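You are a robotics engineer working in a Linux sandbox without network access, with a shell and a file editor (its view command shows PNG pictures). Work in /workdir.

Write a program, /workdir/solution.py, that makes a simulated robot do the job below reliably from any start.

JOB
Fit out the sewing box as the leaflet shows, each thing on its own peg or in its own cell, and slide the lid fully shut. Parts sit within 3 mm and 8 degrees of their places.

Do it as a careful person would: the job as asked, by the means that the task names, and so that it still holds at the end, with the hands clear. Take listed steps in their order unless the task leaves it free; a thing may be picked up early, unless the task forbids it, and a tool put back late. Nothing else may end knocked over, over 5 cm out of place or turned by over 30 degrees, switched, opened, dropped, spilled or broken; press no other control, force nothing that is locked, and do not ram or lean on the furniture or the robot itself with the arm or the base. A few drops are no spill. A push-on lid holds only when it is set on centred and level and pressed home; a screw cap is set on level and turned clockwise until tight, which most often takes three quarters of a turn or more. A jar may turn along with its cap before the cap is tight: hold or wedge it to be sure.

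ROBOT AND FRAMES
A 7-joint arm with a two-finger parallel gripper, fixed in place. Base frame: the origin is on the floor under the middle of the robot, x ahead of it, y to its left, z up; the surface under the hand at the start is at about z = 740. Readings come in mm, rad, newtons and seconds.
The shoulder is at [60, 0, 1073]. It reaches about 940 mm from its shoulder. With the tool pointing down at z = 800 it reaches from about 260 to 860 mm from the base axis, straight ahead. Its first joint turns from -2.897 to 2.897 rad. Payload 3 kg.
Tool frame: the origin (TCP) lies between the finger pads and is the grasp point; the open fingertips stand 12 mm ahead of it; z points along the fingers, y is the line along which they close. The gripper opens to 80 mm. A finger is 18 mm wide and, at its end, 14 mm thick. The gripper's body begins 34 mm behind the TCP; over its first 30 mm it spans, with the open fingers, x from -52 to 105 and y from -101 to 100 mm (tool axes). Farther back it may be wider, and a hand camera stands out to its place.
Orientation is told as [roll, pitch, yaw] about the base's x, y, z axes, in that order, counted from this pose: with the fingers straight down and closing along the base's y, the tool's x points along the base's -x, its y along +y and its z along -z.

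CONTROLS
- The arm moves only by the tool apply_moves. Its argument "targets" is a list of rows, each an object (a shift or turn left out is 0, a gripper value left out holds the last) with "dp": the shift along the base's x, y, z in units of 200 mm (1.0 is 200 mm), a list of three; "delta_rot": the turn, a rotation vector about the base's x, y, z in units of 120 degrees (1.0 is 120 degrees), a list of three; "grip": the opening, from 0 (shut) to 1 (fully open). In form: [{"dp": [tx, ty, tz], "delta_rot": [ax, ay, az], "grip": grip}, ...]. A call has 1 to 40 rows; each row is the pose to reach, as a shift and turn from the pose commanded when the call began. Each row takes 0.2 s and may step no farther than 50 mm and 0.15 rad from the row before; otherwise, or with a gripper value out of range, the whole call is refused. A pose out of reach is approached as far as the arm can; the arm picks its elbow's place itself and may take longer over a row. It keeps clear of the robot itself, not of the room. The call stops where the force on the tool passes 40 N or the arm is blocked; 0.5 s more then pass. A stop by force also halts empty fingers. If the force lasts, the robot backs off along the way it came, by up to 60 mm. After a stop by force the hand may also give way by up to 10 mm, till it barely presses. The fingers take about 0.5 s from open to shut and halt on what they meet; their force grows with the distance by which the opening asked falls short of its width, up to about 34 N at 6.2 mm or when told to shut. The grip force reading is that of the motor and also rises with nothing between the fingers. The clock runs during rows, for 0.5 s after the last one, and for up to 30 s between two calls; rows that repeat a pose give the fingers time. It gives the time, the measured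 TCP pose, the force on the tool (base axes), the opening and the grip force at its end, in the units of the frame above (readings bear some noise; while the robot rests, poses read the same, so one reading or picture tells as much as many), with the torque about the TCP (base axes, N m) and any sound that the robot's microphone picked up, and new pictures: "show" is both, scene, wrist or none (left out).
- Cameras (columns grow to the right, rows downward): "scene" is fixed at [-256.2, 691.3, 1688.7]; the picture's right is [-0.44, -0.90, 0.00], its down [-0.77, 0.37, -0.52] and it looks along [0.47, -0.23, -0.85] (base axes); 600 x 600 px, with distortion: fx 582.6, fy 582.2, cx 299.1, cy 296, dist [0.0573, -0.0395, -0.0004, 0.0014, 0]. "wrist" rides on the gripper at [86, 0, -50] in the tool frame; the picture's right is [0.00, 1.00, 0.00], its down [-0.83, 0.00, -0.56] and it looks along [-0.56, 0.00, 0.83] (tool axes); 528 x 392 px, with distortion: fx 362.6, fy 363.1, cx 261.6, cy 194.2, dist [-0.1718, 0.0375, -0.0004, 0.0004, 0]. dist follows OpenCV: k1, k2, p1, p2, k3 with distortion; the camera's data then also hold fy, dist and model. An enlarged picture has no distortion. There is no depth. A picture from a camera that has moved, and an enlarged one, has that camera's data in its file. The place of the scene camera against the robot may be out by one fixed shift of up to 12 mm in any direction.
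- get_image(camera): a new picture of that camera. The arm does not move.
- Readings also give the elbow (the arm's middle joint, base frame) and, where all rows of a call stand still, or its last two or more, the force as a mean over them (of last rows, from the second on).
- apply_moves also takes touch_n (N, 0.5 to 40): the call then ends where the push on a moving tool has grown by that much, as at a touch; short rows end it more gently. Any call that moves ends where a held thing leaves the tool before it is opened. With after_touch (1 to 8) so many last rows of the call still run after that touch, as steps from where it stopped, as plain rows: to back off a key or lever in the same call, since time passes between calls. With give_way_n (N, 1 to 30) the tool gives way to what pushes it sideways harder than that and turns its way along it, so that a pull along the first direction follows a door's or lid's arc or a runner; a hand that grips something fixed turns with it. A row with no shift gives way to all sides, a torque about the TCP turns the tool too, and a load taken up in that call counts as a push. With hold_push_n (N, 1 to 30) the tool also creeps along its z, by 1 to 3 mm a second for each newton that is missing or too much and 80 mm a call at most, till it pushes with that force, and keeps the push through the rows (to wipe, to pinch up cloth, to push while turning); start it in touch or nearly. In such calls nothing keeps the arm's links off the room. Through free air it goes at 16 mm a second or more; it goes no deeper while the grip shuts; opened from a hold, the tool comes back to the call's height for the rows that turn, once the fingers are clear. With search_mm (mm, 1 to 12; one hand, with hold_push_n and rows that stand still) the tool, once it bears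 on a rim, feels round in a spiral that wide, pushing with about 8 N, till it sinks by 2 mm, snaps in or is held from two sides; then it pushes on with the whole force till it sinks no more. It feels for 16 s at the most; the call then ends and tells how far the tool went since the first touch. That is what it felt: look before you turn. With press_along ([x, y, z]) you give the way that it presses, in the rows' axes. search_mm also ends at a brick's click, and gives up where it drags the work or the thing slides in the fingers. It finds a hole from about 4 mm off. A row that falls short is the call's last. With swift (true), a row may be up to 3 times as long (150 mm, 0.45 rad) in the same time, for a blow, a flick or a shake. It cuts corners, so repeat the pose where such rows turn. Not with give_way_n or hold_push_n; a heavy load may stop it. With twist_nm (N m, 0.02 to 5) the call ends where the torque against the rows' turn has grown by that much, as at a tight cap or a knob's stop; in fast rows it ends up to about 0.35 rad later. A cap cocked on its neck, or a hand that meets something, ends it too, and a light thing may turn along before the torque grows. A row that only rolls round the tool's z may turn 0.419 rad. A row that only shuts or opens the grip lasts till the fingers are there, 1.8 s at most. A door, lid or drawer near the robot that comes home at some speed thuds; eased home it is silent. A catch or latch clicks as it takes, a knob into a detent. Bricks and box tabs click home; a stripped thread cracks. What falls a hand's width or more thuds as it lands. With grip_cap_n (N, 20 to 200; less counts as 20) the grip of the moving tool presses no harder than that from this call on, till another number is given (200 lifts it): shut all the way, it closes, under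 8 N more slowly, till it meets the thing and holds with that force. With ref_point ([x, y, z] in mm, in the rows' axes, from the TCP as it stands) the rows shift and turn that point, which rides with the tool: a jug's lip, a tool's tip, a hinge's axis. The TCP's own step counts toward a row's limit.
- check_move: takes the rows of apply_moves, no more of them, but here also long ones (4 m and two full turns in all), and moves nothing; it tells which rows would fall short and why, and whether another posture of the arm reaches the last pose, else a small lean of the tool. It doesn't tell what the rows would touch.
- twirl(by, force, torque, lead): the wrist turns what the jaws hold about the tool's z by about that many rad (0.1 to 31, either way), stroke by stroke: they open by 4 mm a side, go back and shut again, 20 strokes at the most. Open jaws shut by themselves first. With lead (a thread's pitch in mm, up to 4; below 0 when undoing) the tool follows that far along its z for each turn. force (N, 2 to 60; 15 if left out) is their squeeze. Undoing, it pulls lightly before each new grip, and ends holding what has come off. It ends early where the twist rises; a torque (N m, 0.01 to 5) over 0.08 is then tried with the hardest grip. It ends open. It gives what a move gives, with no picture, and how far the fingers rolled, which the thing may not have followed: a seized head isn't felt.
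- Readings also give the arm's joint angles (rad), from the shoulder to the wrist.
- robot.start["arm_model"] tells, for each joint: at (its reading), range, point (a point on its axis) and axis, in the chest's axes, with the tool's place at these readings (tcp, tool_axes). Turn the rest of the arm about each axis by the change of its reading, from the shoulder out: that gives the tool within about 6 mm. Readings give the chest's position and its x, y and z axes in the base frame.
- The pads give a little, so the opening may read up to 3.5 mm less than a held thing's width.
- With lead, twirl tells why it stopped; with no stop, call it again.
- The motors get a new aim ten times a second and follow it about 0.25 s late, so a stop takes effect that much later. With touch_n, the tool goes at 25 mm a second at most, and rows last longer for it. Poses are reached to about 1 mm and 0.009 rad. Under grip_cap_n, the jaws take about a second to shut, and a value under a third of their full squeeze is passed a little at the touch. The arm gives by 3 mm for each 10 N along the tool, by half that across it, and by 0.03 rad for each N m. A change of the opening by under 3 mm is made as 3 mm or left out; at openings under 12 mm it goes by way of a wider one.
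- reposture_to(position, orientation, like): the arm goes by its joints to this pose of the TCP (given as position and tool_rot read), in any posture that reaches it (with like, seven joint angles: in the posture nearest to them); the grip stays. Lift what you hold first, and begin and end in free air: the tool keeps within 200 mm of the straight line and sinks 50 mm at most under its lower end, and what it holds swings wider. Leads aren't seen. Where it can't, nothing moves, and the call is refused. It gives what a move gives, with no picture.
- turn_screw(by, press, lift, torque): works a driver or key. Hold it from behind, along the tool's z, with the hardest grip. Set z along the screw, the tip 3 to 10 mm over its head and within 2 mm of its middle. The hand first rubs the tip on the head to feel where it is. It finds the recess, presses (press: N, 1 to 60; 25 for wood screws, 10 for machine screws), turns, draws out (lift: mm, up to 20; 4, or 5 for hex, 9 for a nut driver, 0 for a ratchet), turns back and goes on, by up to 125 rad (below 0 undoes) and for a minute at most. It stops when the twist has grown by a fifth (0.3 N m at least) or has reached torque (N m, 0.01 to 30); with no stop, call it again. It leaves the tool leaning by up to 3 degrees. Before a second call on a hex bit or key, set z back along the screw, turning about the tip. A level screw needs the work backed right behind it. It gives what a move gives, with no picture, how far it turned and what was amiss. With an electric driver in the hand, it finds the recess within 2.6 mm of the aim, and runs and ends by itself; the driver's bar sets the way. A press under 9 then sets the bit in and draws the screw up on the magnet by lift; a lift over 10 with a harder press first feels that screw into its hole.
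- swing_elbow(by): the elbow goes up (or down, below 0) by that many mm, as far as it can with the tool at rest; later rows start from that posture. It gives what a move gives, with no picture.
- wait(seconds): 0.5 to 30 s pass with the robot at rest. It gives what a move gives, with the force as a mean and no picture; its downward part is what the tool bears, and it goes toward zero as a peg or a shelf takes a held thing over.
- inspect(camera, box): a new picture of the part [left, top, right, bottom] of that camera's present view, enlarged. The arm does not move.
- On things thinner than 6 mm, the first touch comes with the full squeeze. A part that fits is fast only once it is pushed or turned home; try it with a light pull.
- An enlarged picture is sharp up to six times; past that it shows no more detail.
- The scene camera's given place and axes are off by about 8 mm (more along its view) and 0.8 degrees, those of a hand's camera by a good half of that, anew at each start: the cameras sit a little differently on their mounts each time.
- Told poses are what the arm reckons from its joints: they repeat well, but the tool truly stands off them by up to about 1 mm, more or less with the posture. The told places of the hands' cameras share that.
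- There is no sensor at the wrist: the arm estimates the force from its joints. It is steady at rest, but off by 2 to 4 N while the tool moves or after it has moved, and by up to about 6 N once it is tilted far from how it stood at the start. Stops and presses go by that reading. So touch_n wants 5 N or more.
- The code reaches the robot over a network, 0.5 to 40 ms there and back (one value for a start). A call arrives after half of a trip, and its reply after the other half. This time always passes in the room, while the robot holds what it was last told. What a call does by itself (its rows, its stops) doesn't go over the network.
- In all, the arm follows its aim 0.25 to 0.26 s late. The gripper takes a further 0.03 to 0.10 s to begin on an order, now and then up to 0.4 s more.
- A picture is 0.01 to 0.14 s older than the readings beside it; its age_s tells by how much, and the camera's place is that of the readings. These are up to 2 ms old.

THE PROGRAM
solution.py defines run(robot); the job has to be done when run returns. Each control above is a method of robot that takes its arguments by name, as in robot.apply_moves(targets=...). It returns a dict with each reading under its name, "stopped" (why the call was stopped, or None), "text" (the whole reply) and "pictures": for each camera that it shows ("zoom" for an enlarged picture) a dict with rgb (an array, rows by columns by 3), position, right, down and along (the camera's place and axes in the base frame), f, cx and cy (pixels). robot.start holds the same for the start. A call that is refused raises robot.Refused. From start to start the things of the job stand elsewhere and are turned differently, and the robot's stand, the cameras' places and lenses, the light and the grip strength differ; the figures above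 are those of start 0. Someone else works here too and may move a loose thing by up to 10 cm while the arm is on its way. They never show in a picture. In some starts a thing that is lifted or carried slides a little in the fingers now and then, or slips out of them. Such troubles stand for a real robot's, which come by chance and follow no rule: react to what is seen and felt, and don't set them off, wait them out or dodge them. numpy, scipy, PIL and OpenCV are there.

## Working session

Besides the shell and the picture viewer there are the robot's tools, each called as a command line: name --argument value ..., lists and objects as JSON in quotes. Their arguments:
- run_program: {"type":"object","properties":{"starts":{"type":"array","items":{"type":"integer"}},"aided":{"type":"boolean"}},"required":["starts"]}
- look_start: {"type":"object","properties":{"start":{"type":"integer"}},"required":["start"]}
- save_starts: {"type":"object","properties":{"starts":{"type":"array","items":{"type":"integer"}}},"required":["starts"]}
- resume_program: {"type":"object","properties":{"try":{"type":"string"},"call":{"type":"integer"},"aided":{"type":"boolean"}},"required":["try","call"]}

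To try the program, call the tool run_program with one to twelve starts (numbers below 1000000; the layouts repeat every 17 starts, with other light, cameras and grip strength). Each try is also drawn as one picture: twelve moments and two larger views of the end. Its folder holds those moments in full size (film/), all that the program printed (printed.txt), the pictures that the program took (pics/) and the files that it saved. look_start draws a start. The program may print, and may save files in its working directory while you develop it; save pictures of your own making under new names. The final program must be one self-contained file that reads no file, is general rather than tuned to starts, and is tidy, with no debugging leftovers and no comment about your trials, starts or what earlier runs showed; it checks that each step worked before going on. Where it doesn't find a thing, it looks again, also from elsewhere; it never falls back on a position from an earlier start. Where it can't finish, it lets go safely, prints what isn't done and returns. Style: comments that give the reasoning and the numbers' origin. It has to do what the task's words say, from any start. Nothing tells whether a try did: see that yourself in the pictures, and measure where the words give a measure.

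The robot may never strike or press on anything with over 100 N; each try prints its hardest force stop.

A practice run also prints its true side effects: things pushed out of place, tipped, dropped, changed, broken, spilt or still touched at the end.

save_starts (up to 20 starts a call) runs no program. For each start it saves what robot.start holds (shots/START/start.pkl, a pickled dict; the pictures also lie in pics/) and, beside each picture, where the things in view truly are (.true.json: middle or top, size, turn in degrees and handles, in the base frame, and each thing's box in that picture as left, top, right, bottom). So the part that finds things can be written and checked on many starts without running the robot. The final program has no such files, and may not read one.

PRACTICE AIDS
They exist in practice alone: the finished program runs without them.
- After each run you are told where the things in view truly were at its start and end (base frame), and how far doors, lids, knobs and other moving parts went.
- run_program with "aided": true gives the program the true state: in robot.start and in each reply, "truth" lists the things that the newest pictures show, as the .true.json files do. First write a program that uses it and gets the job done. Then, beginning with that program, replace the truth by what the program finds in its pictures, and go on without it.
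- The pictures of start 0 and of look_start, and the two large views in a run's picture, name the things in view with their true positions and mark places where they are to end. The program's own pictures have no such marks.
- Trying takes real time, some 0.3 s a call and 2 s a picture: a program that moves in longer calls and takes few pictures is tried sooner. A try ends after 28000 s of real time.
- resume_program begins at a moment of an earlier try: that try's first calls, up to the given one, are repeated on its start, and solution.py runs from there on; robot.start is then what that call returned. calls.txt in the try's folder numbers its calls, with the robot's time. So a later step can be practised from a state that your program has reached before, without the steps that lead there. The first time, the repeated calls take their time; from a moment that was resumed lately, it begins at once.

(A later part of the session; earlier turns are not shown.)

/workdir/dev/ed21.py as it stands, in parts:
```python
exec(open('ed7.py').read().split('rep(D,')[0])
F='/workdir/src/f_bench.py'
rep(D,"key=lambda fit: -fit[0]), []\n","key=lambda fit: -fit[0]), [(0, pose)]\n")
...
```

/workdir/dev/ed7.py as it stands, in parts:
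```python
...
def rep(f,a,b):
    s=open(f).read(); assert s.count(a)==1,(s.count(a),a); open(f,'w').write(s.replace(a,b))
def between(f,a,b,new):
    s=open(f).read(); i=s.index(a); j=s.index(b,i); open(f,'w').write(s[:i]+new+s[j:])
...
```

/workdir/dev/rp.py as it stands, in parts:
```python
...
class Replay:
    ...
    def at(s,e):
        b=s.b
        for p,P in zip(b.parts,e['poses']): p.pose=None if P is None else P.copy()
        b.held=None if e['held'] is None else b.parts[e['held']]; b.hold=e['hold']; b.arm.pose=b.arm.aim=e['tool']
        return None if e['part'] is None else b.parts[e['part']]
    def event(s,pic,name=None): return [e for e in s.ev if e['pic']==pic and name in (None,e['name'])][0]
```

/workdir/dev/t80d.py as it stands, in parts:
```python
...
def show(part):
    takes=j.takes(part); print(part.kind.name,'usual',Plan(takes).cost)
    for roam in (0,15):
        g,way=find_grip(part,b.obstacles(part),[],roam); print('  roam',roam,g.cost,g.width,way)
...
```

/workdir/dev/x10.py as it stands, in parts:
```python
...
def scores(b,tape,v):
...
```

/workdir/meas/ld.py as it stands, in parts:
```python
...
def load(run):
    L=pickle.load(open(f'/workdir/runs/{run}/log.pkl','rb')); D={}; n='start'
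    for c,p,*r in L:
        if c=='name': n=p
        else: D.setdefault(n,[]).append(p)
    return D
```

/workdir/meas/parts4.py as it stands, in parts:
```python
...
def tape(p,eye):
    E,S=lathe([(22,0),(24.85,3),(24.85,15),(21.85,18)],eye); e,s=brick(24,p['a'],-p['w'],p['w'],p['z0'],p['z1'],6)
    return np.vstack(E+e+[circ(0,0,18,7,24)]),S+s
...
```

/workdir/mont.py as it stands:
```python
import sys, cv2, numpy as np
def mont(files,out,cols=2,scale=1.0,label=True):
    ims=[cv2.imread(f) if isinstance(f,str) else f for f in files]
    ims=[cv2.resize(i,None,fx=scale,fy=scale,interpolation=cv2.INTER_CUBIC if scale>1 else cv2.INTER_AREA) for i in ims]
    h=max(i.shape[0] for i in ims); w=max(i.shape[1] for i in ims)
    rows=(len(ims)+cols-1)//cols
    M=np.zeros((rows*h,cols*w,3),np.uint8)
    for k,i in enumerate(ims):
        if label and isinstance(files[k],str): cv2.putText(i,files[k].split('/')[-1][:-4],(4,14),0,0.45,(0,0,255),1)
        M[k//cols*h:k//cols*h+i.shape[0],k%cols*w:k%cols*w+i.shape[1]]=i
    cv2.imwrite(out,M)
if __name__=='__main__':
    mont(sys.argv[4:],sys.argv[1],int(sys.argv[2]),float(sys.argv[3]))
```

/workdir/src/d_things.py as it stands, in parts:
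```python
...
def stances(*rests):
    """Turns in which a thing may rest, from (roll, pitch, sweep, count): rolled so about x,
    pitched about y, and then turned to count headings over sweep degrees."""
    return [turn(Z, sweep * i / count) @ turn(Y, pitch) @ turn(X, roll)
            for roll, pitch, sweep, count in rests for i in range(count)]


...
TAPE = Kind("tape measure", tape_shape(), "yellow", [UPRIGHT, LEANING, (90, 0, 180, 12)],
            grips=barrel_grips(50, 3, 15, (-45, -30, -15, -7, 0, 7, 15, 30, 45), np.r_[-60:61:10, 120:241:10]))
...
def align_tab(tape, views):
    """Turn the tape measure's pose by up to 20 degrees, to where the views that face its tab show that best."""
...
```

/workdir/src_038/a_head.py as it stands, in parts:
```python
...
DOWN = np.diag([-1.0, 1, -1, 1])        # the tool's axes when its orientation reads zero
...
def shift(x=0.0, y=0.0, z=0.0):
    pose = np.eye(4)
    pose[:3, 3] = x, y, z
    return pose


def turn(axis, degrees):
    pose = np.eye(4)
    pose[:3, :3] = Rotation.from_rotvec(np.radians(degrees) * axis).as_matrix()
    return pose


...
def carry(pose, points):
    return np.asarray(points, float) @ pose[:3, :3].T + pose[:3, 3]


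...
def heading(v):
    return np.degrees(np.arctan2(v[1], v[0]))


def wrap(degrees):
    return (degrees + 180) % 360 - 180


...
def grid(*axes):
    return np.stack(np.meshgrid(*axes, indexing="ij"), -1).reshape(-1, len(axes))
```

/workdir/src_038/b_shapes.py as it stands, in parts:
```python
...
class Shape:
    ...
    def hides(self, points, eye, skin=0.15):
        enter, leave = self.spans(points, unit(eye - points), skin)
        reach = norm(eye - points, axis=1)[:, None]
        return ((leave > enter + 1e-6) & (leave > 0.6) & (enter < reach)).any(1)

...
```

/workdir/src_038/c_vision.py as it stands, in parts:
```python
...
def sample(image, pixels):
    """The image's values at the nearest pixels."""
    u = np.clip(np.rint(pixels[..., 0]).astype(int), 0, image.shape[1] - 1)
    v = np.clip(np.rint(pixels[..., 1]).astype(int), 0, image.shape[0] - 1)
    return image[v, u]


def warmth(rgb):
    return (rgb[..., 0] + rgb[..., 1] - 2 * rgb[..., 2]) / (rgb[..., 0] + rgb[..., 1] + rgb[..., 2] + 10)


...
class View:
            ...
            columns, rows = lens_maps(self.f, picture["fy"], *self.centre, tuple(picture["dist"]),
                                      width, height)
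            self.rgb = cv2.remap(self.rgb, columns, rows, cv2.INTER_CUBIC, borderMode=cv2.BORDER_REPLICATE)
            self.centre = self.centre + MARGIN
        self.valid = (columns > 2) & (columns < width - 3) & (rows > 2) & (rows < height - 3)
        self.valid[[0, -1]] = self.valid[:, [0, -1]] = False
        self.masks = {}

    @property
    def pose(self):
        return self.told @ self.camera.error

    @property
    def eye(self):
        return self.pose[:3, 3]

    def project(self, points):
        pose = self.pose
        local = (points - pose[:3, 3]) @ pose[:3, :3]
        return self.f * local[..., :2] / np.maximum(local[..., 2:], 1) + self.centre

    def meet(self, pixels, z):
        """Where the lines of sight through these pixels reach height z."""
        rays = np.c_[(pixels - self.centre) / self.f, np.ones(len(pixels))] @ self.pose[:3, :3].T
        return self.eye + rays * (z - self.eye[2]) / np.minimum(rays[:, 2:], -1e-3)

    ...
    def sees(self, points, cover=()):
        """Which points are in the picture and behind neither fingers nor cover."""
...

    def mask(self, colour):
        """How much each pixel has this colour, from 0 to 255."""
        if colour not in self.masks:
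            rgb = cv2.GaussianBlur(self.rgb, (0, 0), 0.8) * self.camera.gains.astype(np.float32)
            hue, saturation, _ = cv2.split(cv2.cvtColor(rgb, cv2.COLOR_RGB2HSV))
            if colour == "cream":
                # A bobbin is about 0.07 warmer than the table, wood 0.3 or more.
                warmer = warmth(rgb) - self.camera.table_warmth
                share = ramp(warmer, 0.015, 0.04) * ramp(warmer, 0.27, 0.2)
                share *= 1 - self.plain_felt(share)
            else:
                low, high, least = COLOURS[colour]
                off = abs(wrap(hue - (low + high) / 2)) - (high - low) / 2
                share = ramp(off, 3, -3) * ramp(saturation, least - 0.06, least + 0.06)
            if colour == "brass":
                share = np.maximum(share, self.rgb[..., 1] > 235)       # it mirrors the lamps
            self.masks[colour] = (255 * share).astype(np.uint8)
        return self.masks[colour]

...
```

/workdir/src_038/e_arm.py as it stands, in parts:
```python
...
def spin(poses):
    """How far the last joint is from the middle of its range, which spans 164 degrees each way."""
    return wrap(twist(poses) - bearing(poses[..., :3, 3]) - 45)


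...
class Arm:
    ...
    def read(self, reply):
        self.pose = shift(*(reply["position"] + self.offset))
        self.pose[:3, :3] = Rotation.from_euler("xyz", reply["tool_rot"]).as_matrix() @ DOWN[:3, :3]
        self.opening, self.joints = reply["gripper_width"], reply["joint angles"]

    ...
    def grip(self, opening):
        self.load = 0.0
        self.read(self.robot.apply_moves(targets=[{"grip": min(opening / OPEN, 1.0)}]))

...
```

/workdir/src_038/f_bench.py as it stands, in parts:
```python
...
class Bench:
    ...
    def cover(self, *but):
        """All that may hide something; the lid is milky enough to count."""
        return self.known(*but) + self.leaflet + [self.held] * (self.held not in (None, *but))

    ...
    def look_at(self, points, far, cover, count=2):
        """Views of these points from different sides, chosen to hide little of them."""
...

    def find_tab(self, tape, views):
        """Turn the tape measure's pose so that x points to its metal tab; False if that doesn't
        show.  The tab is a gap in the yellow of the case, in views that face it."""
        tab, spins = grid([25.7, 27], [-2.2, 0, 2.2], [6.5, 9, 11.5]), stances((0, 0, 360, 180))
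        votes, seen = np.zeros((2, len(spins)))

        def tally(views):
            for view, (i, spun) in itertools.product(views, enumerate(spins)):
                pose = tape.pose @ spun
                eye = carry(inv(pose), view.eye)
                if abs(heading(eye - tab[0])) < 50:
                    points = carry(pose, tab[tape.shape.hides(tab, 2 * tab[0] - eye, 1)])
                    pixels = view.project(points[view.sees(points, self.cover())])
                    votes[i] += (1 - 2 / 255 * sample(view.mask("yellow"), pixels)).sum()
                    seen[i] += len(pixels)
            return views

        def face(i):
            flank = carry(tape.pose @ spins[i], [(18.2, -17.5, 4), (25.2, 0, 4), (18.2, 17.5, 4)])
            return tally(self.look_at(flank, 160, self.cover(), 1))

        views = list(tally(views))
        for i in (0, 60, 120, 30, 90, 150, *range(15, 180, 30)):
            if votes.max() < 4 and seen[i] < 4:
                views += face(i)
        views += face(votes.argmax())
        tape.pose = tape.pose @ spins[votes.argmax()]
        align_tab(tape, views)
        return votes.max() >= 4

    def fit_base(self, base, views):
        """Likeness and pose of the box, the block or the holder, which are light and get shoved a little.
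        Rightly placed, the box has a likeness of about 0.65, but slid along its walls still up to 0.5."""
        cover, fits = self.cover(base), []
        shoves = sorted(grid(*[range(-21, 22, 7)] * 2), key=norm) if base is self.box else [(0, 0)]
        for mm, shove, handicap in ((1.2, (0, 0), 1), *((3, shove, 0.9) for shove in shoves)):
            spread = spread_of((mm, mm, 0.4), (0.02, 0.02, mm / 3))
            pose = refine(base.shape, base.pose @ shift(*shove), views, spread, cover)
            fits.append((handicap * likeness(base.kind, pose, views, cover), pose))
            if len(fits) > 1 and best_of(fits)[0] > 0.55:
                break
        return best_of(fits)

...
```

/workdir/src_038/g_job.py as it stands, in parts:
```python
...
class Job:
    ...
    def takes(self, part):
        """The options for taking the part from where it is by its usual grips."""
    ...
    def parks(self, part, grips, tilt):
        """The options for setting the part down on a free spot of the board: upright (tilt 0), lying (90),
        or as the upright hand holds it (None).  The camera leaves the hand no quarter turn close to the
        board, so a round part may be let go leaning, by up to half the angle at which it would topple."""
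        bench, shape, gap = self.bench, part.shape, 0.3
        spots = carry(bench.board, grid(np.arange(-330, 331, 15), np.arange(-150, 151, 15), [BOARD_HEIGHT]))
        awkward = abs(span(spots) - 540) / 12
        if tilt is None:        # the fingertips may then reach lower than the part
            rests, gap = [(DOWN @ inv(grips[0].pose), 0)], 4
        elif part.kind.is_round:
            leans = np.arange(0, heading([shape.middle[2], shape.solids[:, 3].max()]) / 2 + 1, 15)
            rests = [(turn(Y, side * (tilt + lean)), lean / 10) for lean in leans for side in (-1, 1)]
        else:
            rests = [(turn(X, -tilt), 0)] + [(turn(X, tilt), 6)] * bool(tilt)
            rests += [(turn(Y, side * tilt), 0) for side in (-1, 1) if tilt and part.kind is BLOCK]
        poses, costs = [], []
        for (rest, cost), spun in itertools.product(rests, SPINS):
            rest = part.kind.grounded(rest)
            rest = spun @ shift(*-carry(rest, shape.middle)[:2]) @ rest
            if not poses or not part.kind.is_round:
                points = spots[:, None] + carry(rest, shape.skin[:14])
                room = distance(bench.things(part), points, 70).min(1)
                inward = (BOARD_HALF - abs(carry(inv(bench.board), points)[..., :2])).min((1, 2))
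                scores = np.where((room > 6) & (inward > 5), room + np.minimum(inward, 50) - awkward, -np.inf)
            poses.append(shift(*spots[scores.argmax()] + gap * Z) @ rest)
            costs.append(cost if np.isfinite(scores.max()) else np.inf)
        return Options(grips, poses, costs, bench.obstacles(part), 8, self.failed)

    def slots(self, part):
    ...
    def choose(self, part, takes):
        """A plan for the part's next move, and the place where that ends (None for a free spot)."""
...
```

```bash
cd /workdir/dev && cp -r ../src ../src_039 && cat > ed26.py <<'E'
exec(open('ed7.py').read().split('rep(D,')[0])
F='/workdir/src/f_bench.py'; C='/workdir/src/c_vision.py'
between(F,'    def find_tab(self, tape, views):','    def fit_base(self, base, views):','''    def find_tab(self, tape, views):
        """Turn the tape measure's pose so that x points to its metal tab; False if that doesn't show.  In
        views that face it, the tab lacks over 0.35 of the warmth that the case has 18 degrees to each side."""
        tab, spins = grid([25.7, 27], [-2.2, 0, 2.2], [6.5, 9, 11.5]), stances((0, 0, 360, 180))
        votes, seen = np.zeros((2, len(spins)))

        def tally(views):
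            for view in views:
                warm, counts = np.full(len(spins), np.nan), np.zeros(len(spins))
                for i, pose in enumerate(tape.pose @ spins):
                    eye = carry(inv(pose), view.eye)
                    if (askew := abs(heading(eye - tab[0]))) < 65:
                        points = carry(pose, tab[tape.shape.hides(tab, 2 * tab[0] - eye, 1)])
                        colours = sample(view.colours, view.project(points[view.sees(points, self.cover())]))
                        if len(colours) > 1:
                            warm[i], counts[i] = np.maximum(warmth(colours), 0).mean(), len(colours) * (askew < 50)
                beside = np.fmin(np.roll(warm, 9), np.roll(warm, -9))
                votes[:] += counts * np.nan_to_num((beside - warm) / (beside + 0.1) - 0.35)
                seen[:] += counts
            return views

        def face(i):
            flank = carry(tape.pose @ spins[i], [(18.2, -17.5, 4), (25.2, 0, 4), (18.2, 17.5, 4)])
            return tally(self.look_at(flank, 160, self.cover(), 1))

        views = list(tally(views))
        for i in (0, 60, 120, 30, 90, 150, *range(15, 180, 30)):
            if votes.max() < 1 and seen[i] < 4:
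                views += face(i)
        views += face(votes.argmax())
        tape.pose = tape.pose @ spins[votes.argmax()]
        align_tab(tape, views)
        return votes.max() >= 1

''')
rep(C,'''    def mask(self, colour):
        """How much each pixel has this colour, from 0 to 255."""
        if colour not in self.masks:
            rgb = cv2.GaussianBlur(self.rgb, (0, 0), 0.8) * self.camera.gains.astype(np.float32)
''','''    @property
    def colours(self):
        """The picture with less grain and without the camera's colour cast."""
        return cv2.GaussianBlur(self.rgb, (0, 0), 0.8) * self.camera.gains.astype(np.float32)

    def mask(self, colour):
        """How much each pixel has this colour, from 0 to 255."""
        if colour not in self.masks:
            rgb = self.colours
''')
rep(F,'''                warm, counts = np.full(len(spins), np.nan), np.zeros(len(spins))
''','''                image, warm, counts = warmth(view.colours), np.full(len(spins), np.nan), np.zeros(len(spins))
''')
rep(F,'''                        colours = sample(view.colours, view.project(points[view.sees(points, self.cover())]))
                        if len(colours) > 1:
                            warm[i], counts[i] = np.maximum(warmth(colours), 0).mean(), len(colours) * (askew < 50)
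''','''                        values = sample(image, view.project(points[view.sees(points, self.cover())]))
                        if len(values) > 1:
                            warm[i], counts[i] = np.maximum(values, 0).mean(), len(values) * (askew < 50)
''')
rep(G,'''            poses.append(shift(*spots[scores.argmax()] + gap * Z) @ rest)
''','''            poses.append(shift(*spots[scores.argmax()] + gap * Z) @ rest)
            if part.kind is TAPE and tilt == 0:     # leave the wrist little to turn on the way from there
                cost += abs(wrap(spin(poses[-1] @ DOWN) - spin(part.home @ DOWN))) / 25
''')
E
head -12 ed7.py; python3 ed26.py; diff -r ../src ../src_039; grep -n "def stances" -A8 ../src/*.py
```

```text
from sub import sub
import re
E,G,D='/workdir/src/e_arm.py','/workdir/src/g_job.py','/workdir/src/d_things.py'
def rep(f,a,b):
    s=open(f).read(); assert s.count(a)==1,(s.count(a),a); open(f,'w').write(s.replace(a,b))
def between(f,a,b,new):
    s=open(f).read(); i=s.index(a); j=s.index(b,i); open(f,'w').write(s[:i]+new+s[j:])
rep(D,"grip.width + 6)[0]","grip.width + PLAY)[0]")
rep(E,"PLAY = 6.0      # the pads need 3 mm each to come down beside a thing\n\n\n","")
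rep('/workdir/src/a_head.py',"RANDOM =","PLAY = 6.0                              # the pads need 3 mm each to come down beside a thing\nRANDOM =")
rep(E,'''"""With rolls, the pads may also stand askew by so many degrees: closing, they tip the thing."""''',
 '''"""With rolls, the pads may also stand askew by so many degrees: closing, they tip
diff -r ../src/c_vision.py ../src_039/c_vision.py
143,147d142
<     @property
<     def colours(self):
<         """The picture with less grain and without the camera's colour cast."""
<         return cv2.GaussianBlur(self.rgb, (0, 0), 0.8) * self.camera.gains.astype(np.float32)
< 
151c146
<             rgb = self.colours
---
>             rgb = cv2.GaussianBlur(self.rgb, (0, 0), 0.8) * self.camera.gains.astype(np.float32)
diff -r ../src/f_bench.py ../src_039/f_bench.py
203,204c203,204
<         """Turn the tape measure's pose so that x points to its metal tab; False if that doesn't show.  In
<         views that face it, the tab lacks over 0.35 of the warmth that the case has 18 degrees to each side."""
---
>         """Turn the tape measure's pose so that x points to its metal tab; False if that doesn't
>         show.  The tab is a gap in the yellow of the case, in views that face it."""
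209,220c209,216
<             for view in views:
<                 image, warm, counts = warmth(view.colours), np.full(len(spins), np.nan), np.zeros(len(spins))
<                 for i, pose in enumerate(tape.pose @ spins):
<                     eye = carry(inv(pose), view.eye)
<                     if (askew := abs(heading(eye - tab[0]))) < 65:
<                         points = carry(pose, tab[tape.shape.hides(tab, 2 * tab[0] - eye, 1)])
<                         values = sample(image, view.project(points[view.sees(points, self.cover())]))
<                         if len(values) > 1:
<                             warm[i], counts[i] = np.maximum(values, 0).mean(), len(values) * (askew < 50)
<                 beside = np.fmin(np.roll(warm, 9), np.roll(warm, -9))
<                 votes[:] += counts * np.nan_to_num((beside - warm) / (beside + 0.1) - 0.35)
<                 seen[:] += counts
---
>             for view, (i, spun) in itertools.product(views, enumerate(spins)):
>                 pose = tape.pose @ spun
>                 eye = carry(inv(pose), view.eye)
>                 if abs(heading(eye - tab[0])) < 50:
>                     points = carry(pose, tab[tape.shape.hides(tab, 2 * tab[0] - eye, 1)])
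>                     pixels = view.project(points[view.sees(points, self.cover())])
>                     votes[i] += (1 - 2 / 255 * sample(view.mask("yellow"), pixels)).sum()
>                     seen[i] += len(pixels)
229c225
<             if votes.max() < 1 and seen[i] < 4:
---
>             if votes.max() < 4 and seen[i] < 4:
234c230
<         return votes.max() >= 1
---
>         return votes.max() >= 4
diff -r ../src/g_job.py ../src_039/g_job.py
132,133d131
<             if part.kind is TAPE and tilt == 0:     # leave the wrist little to turn on the way from there
<                 cost += abs(wrap(spin(poses[-1] @ DOWN) - spin(part.home @ DOWN))) / 25
../src/d_things.py:3:def stances(*rests):
../src/d_things.py-4-    """Turns in which a thing may rest, from (roll, pitch, sweep, count): rolled so about x,
../src/d_things.py-5-    pitched about y, and then turned to count headings over sweep degrees."""
../src/d_things.py-6-    return [turn(Z, sweep * i / count) @ turn(Y, pitch) @ turn(X, roll)
../src/d_things.py-7-            for roll, pitch, sweep, count in rests for i in range(count)]
../src/d_things.py-8-
../src/d_things.py-9-
../src/d_things.py-10-def half_turn(axis, z=0.0):
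../src/d_things.py-11-    return shift(z=z) @ turn(axis, 180) @ shift(z=-z)
```

```bash
cd /workdir/dev && cat lib.py | head -30; cat > ttab4.py <<'E'
from rp import *
data=pickle.load(open('tab.pkl','rb'))
errs=[]
for d,ei,pics,k in data:
    R=Replay(d); tape=R.at(R.ev[ei]); P=tape.pose@turn(Z,k); b=R.b
    vs=[R.view(n) for n in pics if R.S['pics'][n-1][0]=='wrist']
    asked=[]
    b.look_at=lambda *a:(asked.append(1),[])[1]
    r=b.find_tab(tape,vs)
    e=heading((inv(P)@tape.pose)[:3,0]); errs.append((r,e))
    if not r or abs(e)>2.5: print(d,pics,r,round(e,1),len(asked))
print(np.percentile([abs(e) for r,e in errs if r],[50,90,100]))
R=Replay('039_start94'); 
for pic in (102,108):
    tape=R.at(R.event(pic,'locate')); b=R.b; b.look_at=lambda *a:[]
    b.find_tab(tape,[R.view(n) for n in range(pic-1,pic+2)])
    for it in range(3):
        plan,place=R.job.choose(tape,R.job.takes(tape))
        print(pic,round(heading(tape.pose[:3,0])),place is not None,round(plan.cost,1),[round(float(spin(t))) for t in plan.tools])
        if place: break
        tape.pose=plan.tools[-1]@inv(plan.grip.pose)
E
time OMP_NUM_THREADS=1 timeout 570 python3 ttab4.py
```

```text
import sys,pickle,glob,json,time
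sys.path.insert(0,'/workdir'); sys.path.insert(0,'/workdir/meas')
from mont import mont
import numpy as np
np.set_printoptions(suppress=True,precision=2,linewidth=220)
def src(upto='z'):
    return ''.join(open(f).read() for f in sorted(glob.glob('/workdir/src/*.py')) if f.split('/')[-1][0]<=upto)
def survey(s):
    d=glob.glob(f'/workdir/runs/01[01]_start{s}')[0]
    L=pickle.load(open(d+'/log.pkl','rb')); D={}; n='start'
    for c,p,*r in L:
        if c=='name': n=p
        else: D.setdefault(n,[]).append(p)
    truth,c,yaw=pickle.load(open(d+'/truth.pkl','rb'))
    return D,truth,c,yaw
def draw(view,items,scale=1,crop=None):
    """items: (shape,pose)"""
    import cv2
    from numpy.linalg import inv
    im=view.rgb[:,:,::-1]; o=np.zeros(2)
    if crop is not None:
        c=view.project(np.array(crop[0],float)); h=int(crop[1]*view.scale(np.array(crop[0],float))); o=np.round(c-h)
        im=cv2.getRectSubPix(np.ascontiguousarray(im),(2*h+1,2*h+1),(float(o[0]+h),float(o[1]+h))); scale=crop[2]/(2*h+1)
    im=cv2.resize(im,None,fx=scale,fy=scale,interpolation=cv2.INTER_CUBIC)
    for shape,pose in items:
        P=shape.outline((inv(pose)@np.r_[view.eye,1])[:3])[0]; P=P@pose[:3,:3].T+pose[:3,3]; P=P[view.sees(P)]
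        for u in view.project(P)-o:
            cv2.circle(im,tuple(np.round(((u+.5)*scale-.5)*16).astype(int)),8,(0,255,0),-1,cv2.LINE_AA,4)
    return im
030_start36 [206, 207, 208, 209] True -3.0 1
030_start36 [211, 212, 213] False 87.0 6
030_start36 [240, 241, 242, 243] False 23.0 6
031_start75 [105, 106, 107, 108, 109, 110, 111, 112, 113, 114, 115] False 177.0 6
036_start51 [100, 101, 102, 103, 104, 105, 106] False -0.0 3
039_start94 [112, 113, 114] False -30.0 9
039_start94 [118, 119, 120] False -66.0 7
039_start94 [124, 125, 126] False -55.0 7
039_start94 [130, 131, 132] False -62.0 7
039_start94 [136, 137, 138] False -61.0 7
039_start94 [142, 143, 144] False -49.0 7
039_start94 [148, 149, 150] False -32.0 7
[1. 2. 3.]
102 133 False 2.0 [-97, 79]
102 -60 True 19.2 [9, 3]
108 120 False 1.7 [109, -71]
108 -60 True 19.2 [9, 3]
real	1m16.425s
user	1m17.286s
sys	0m1.786s
```

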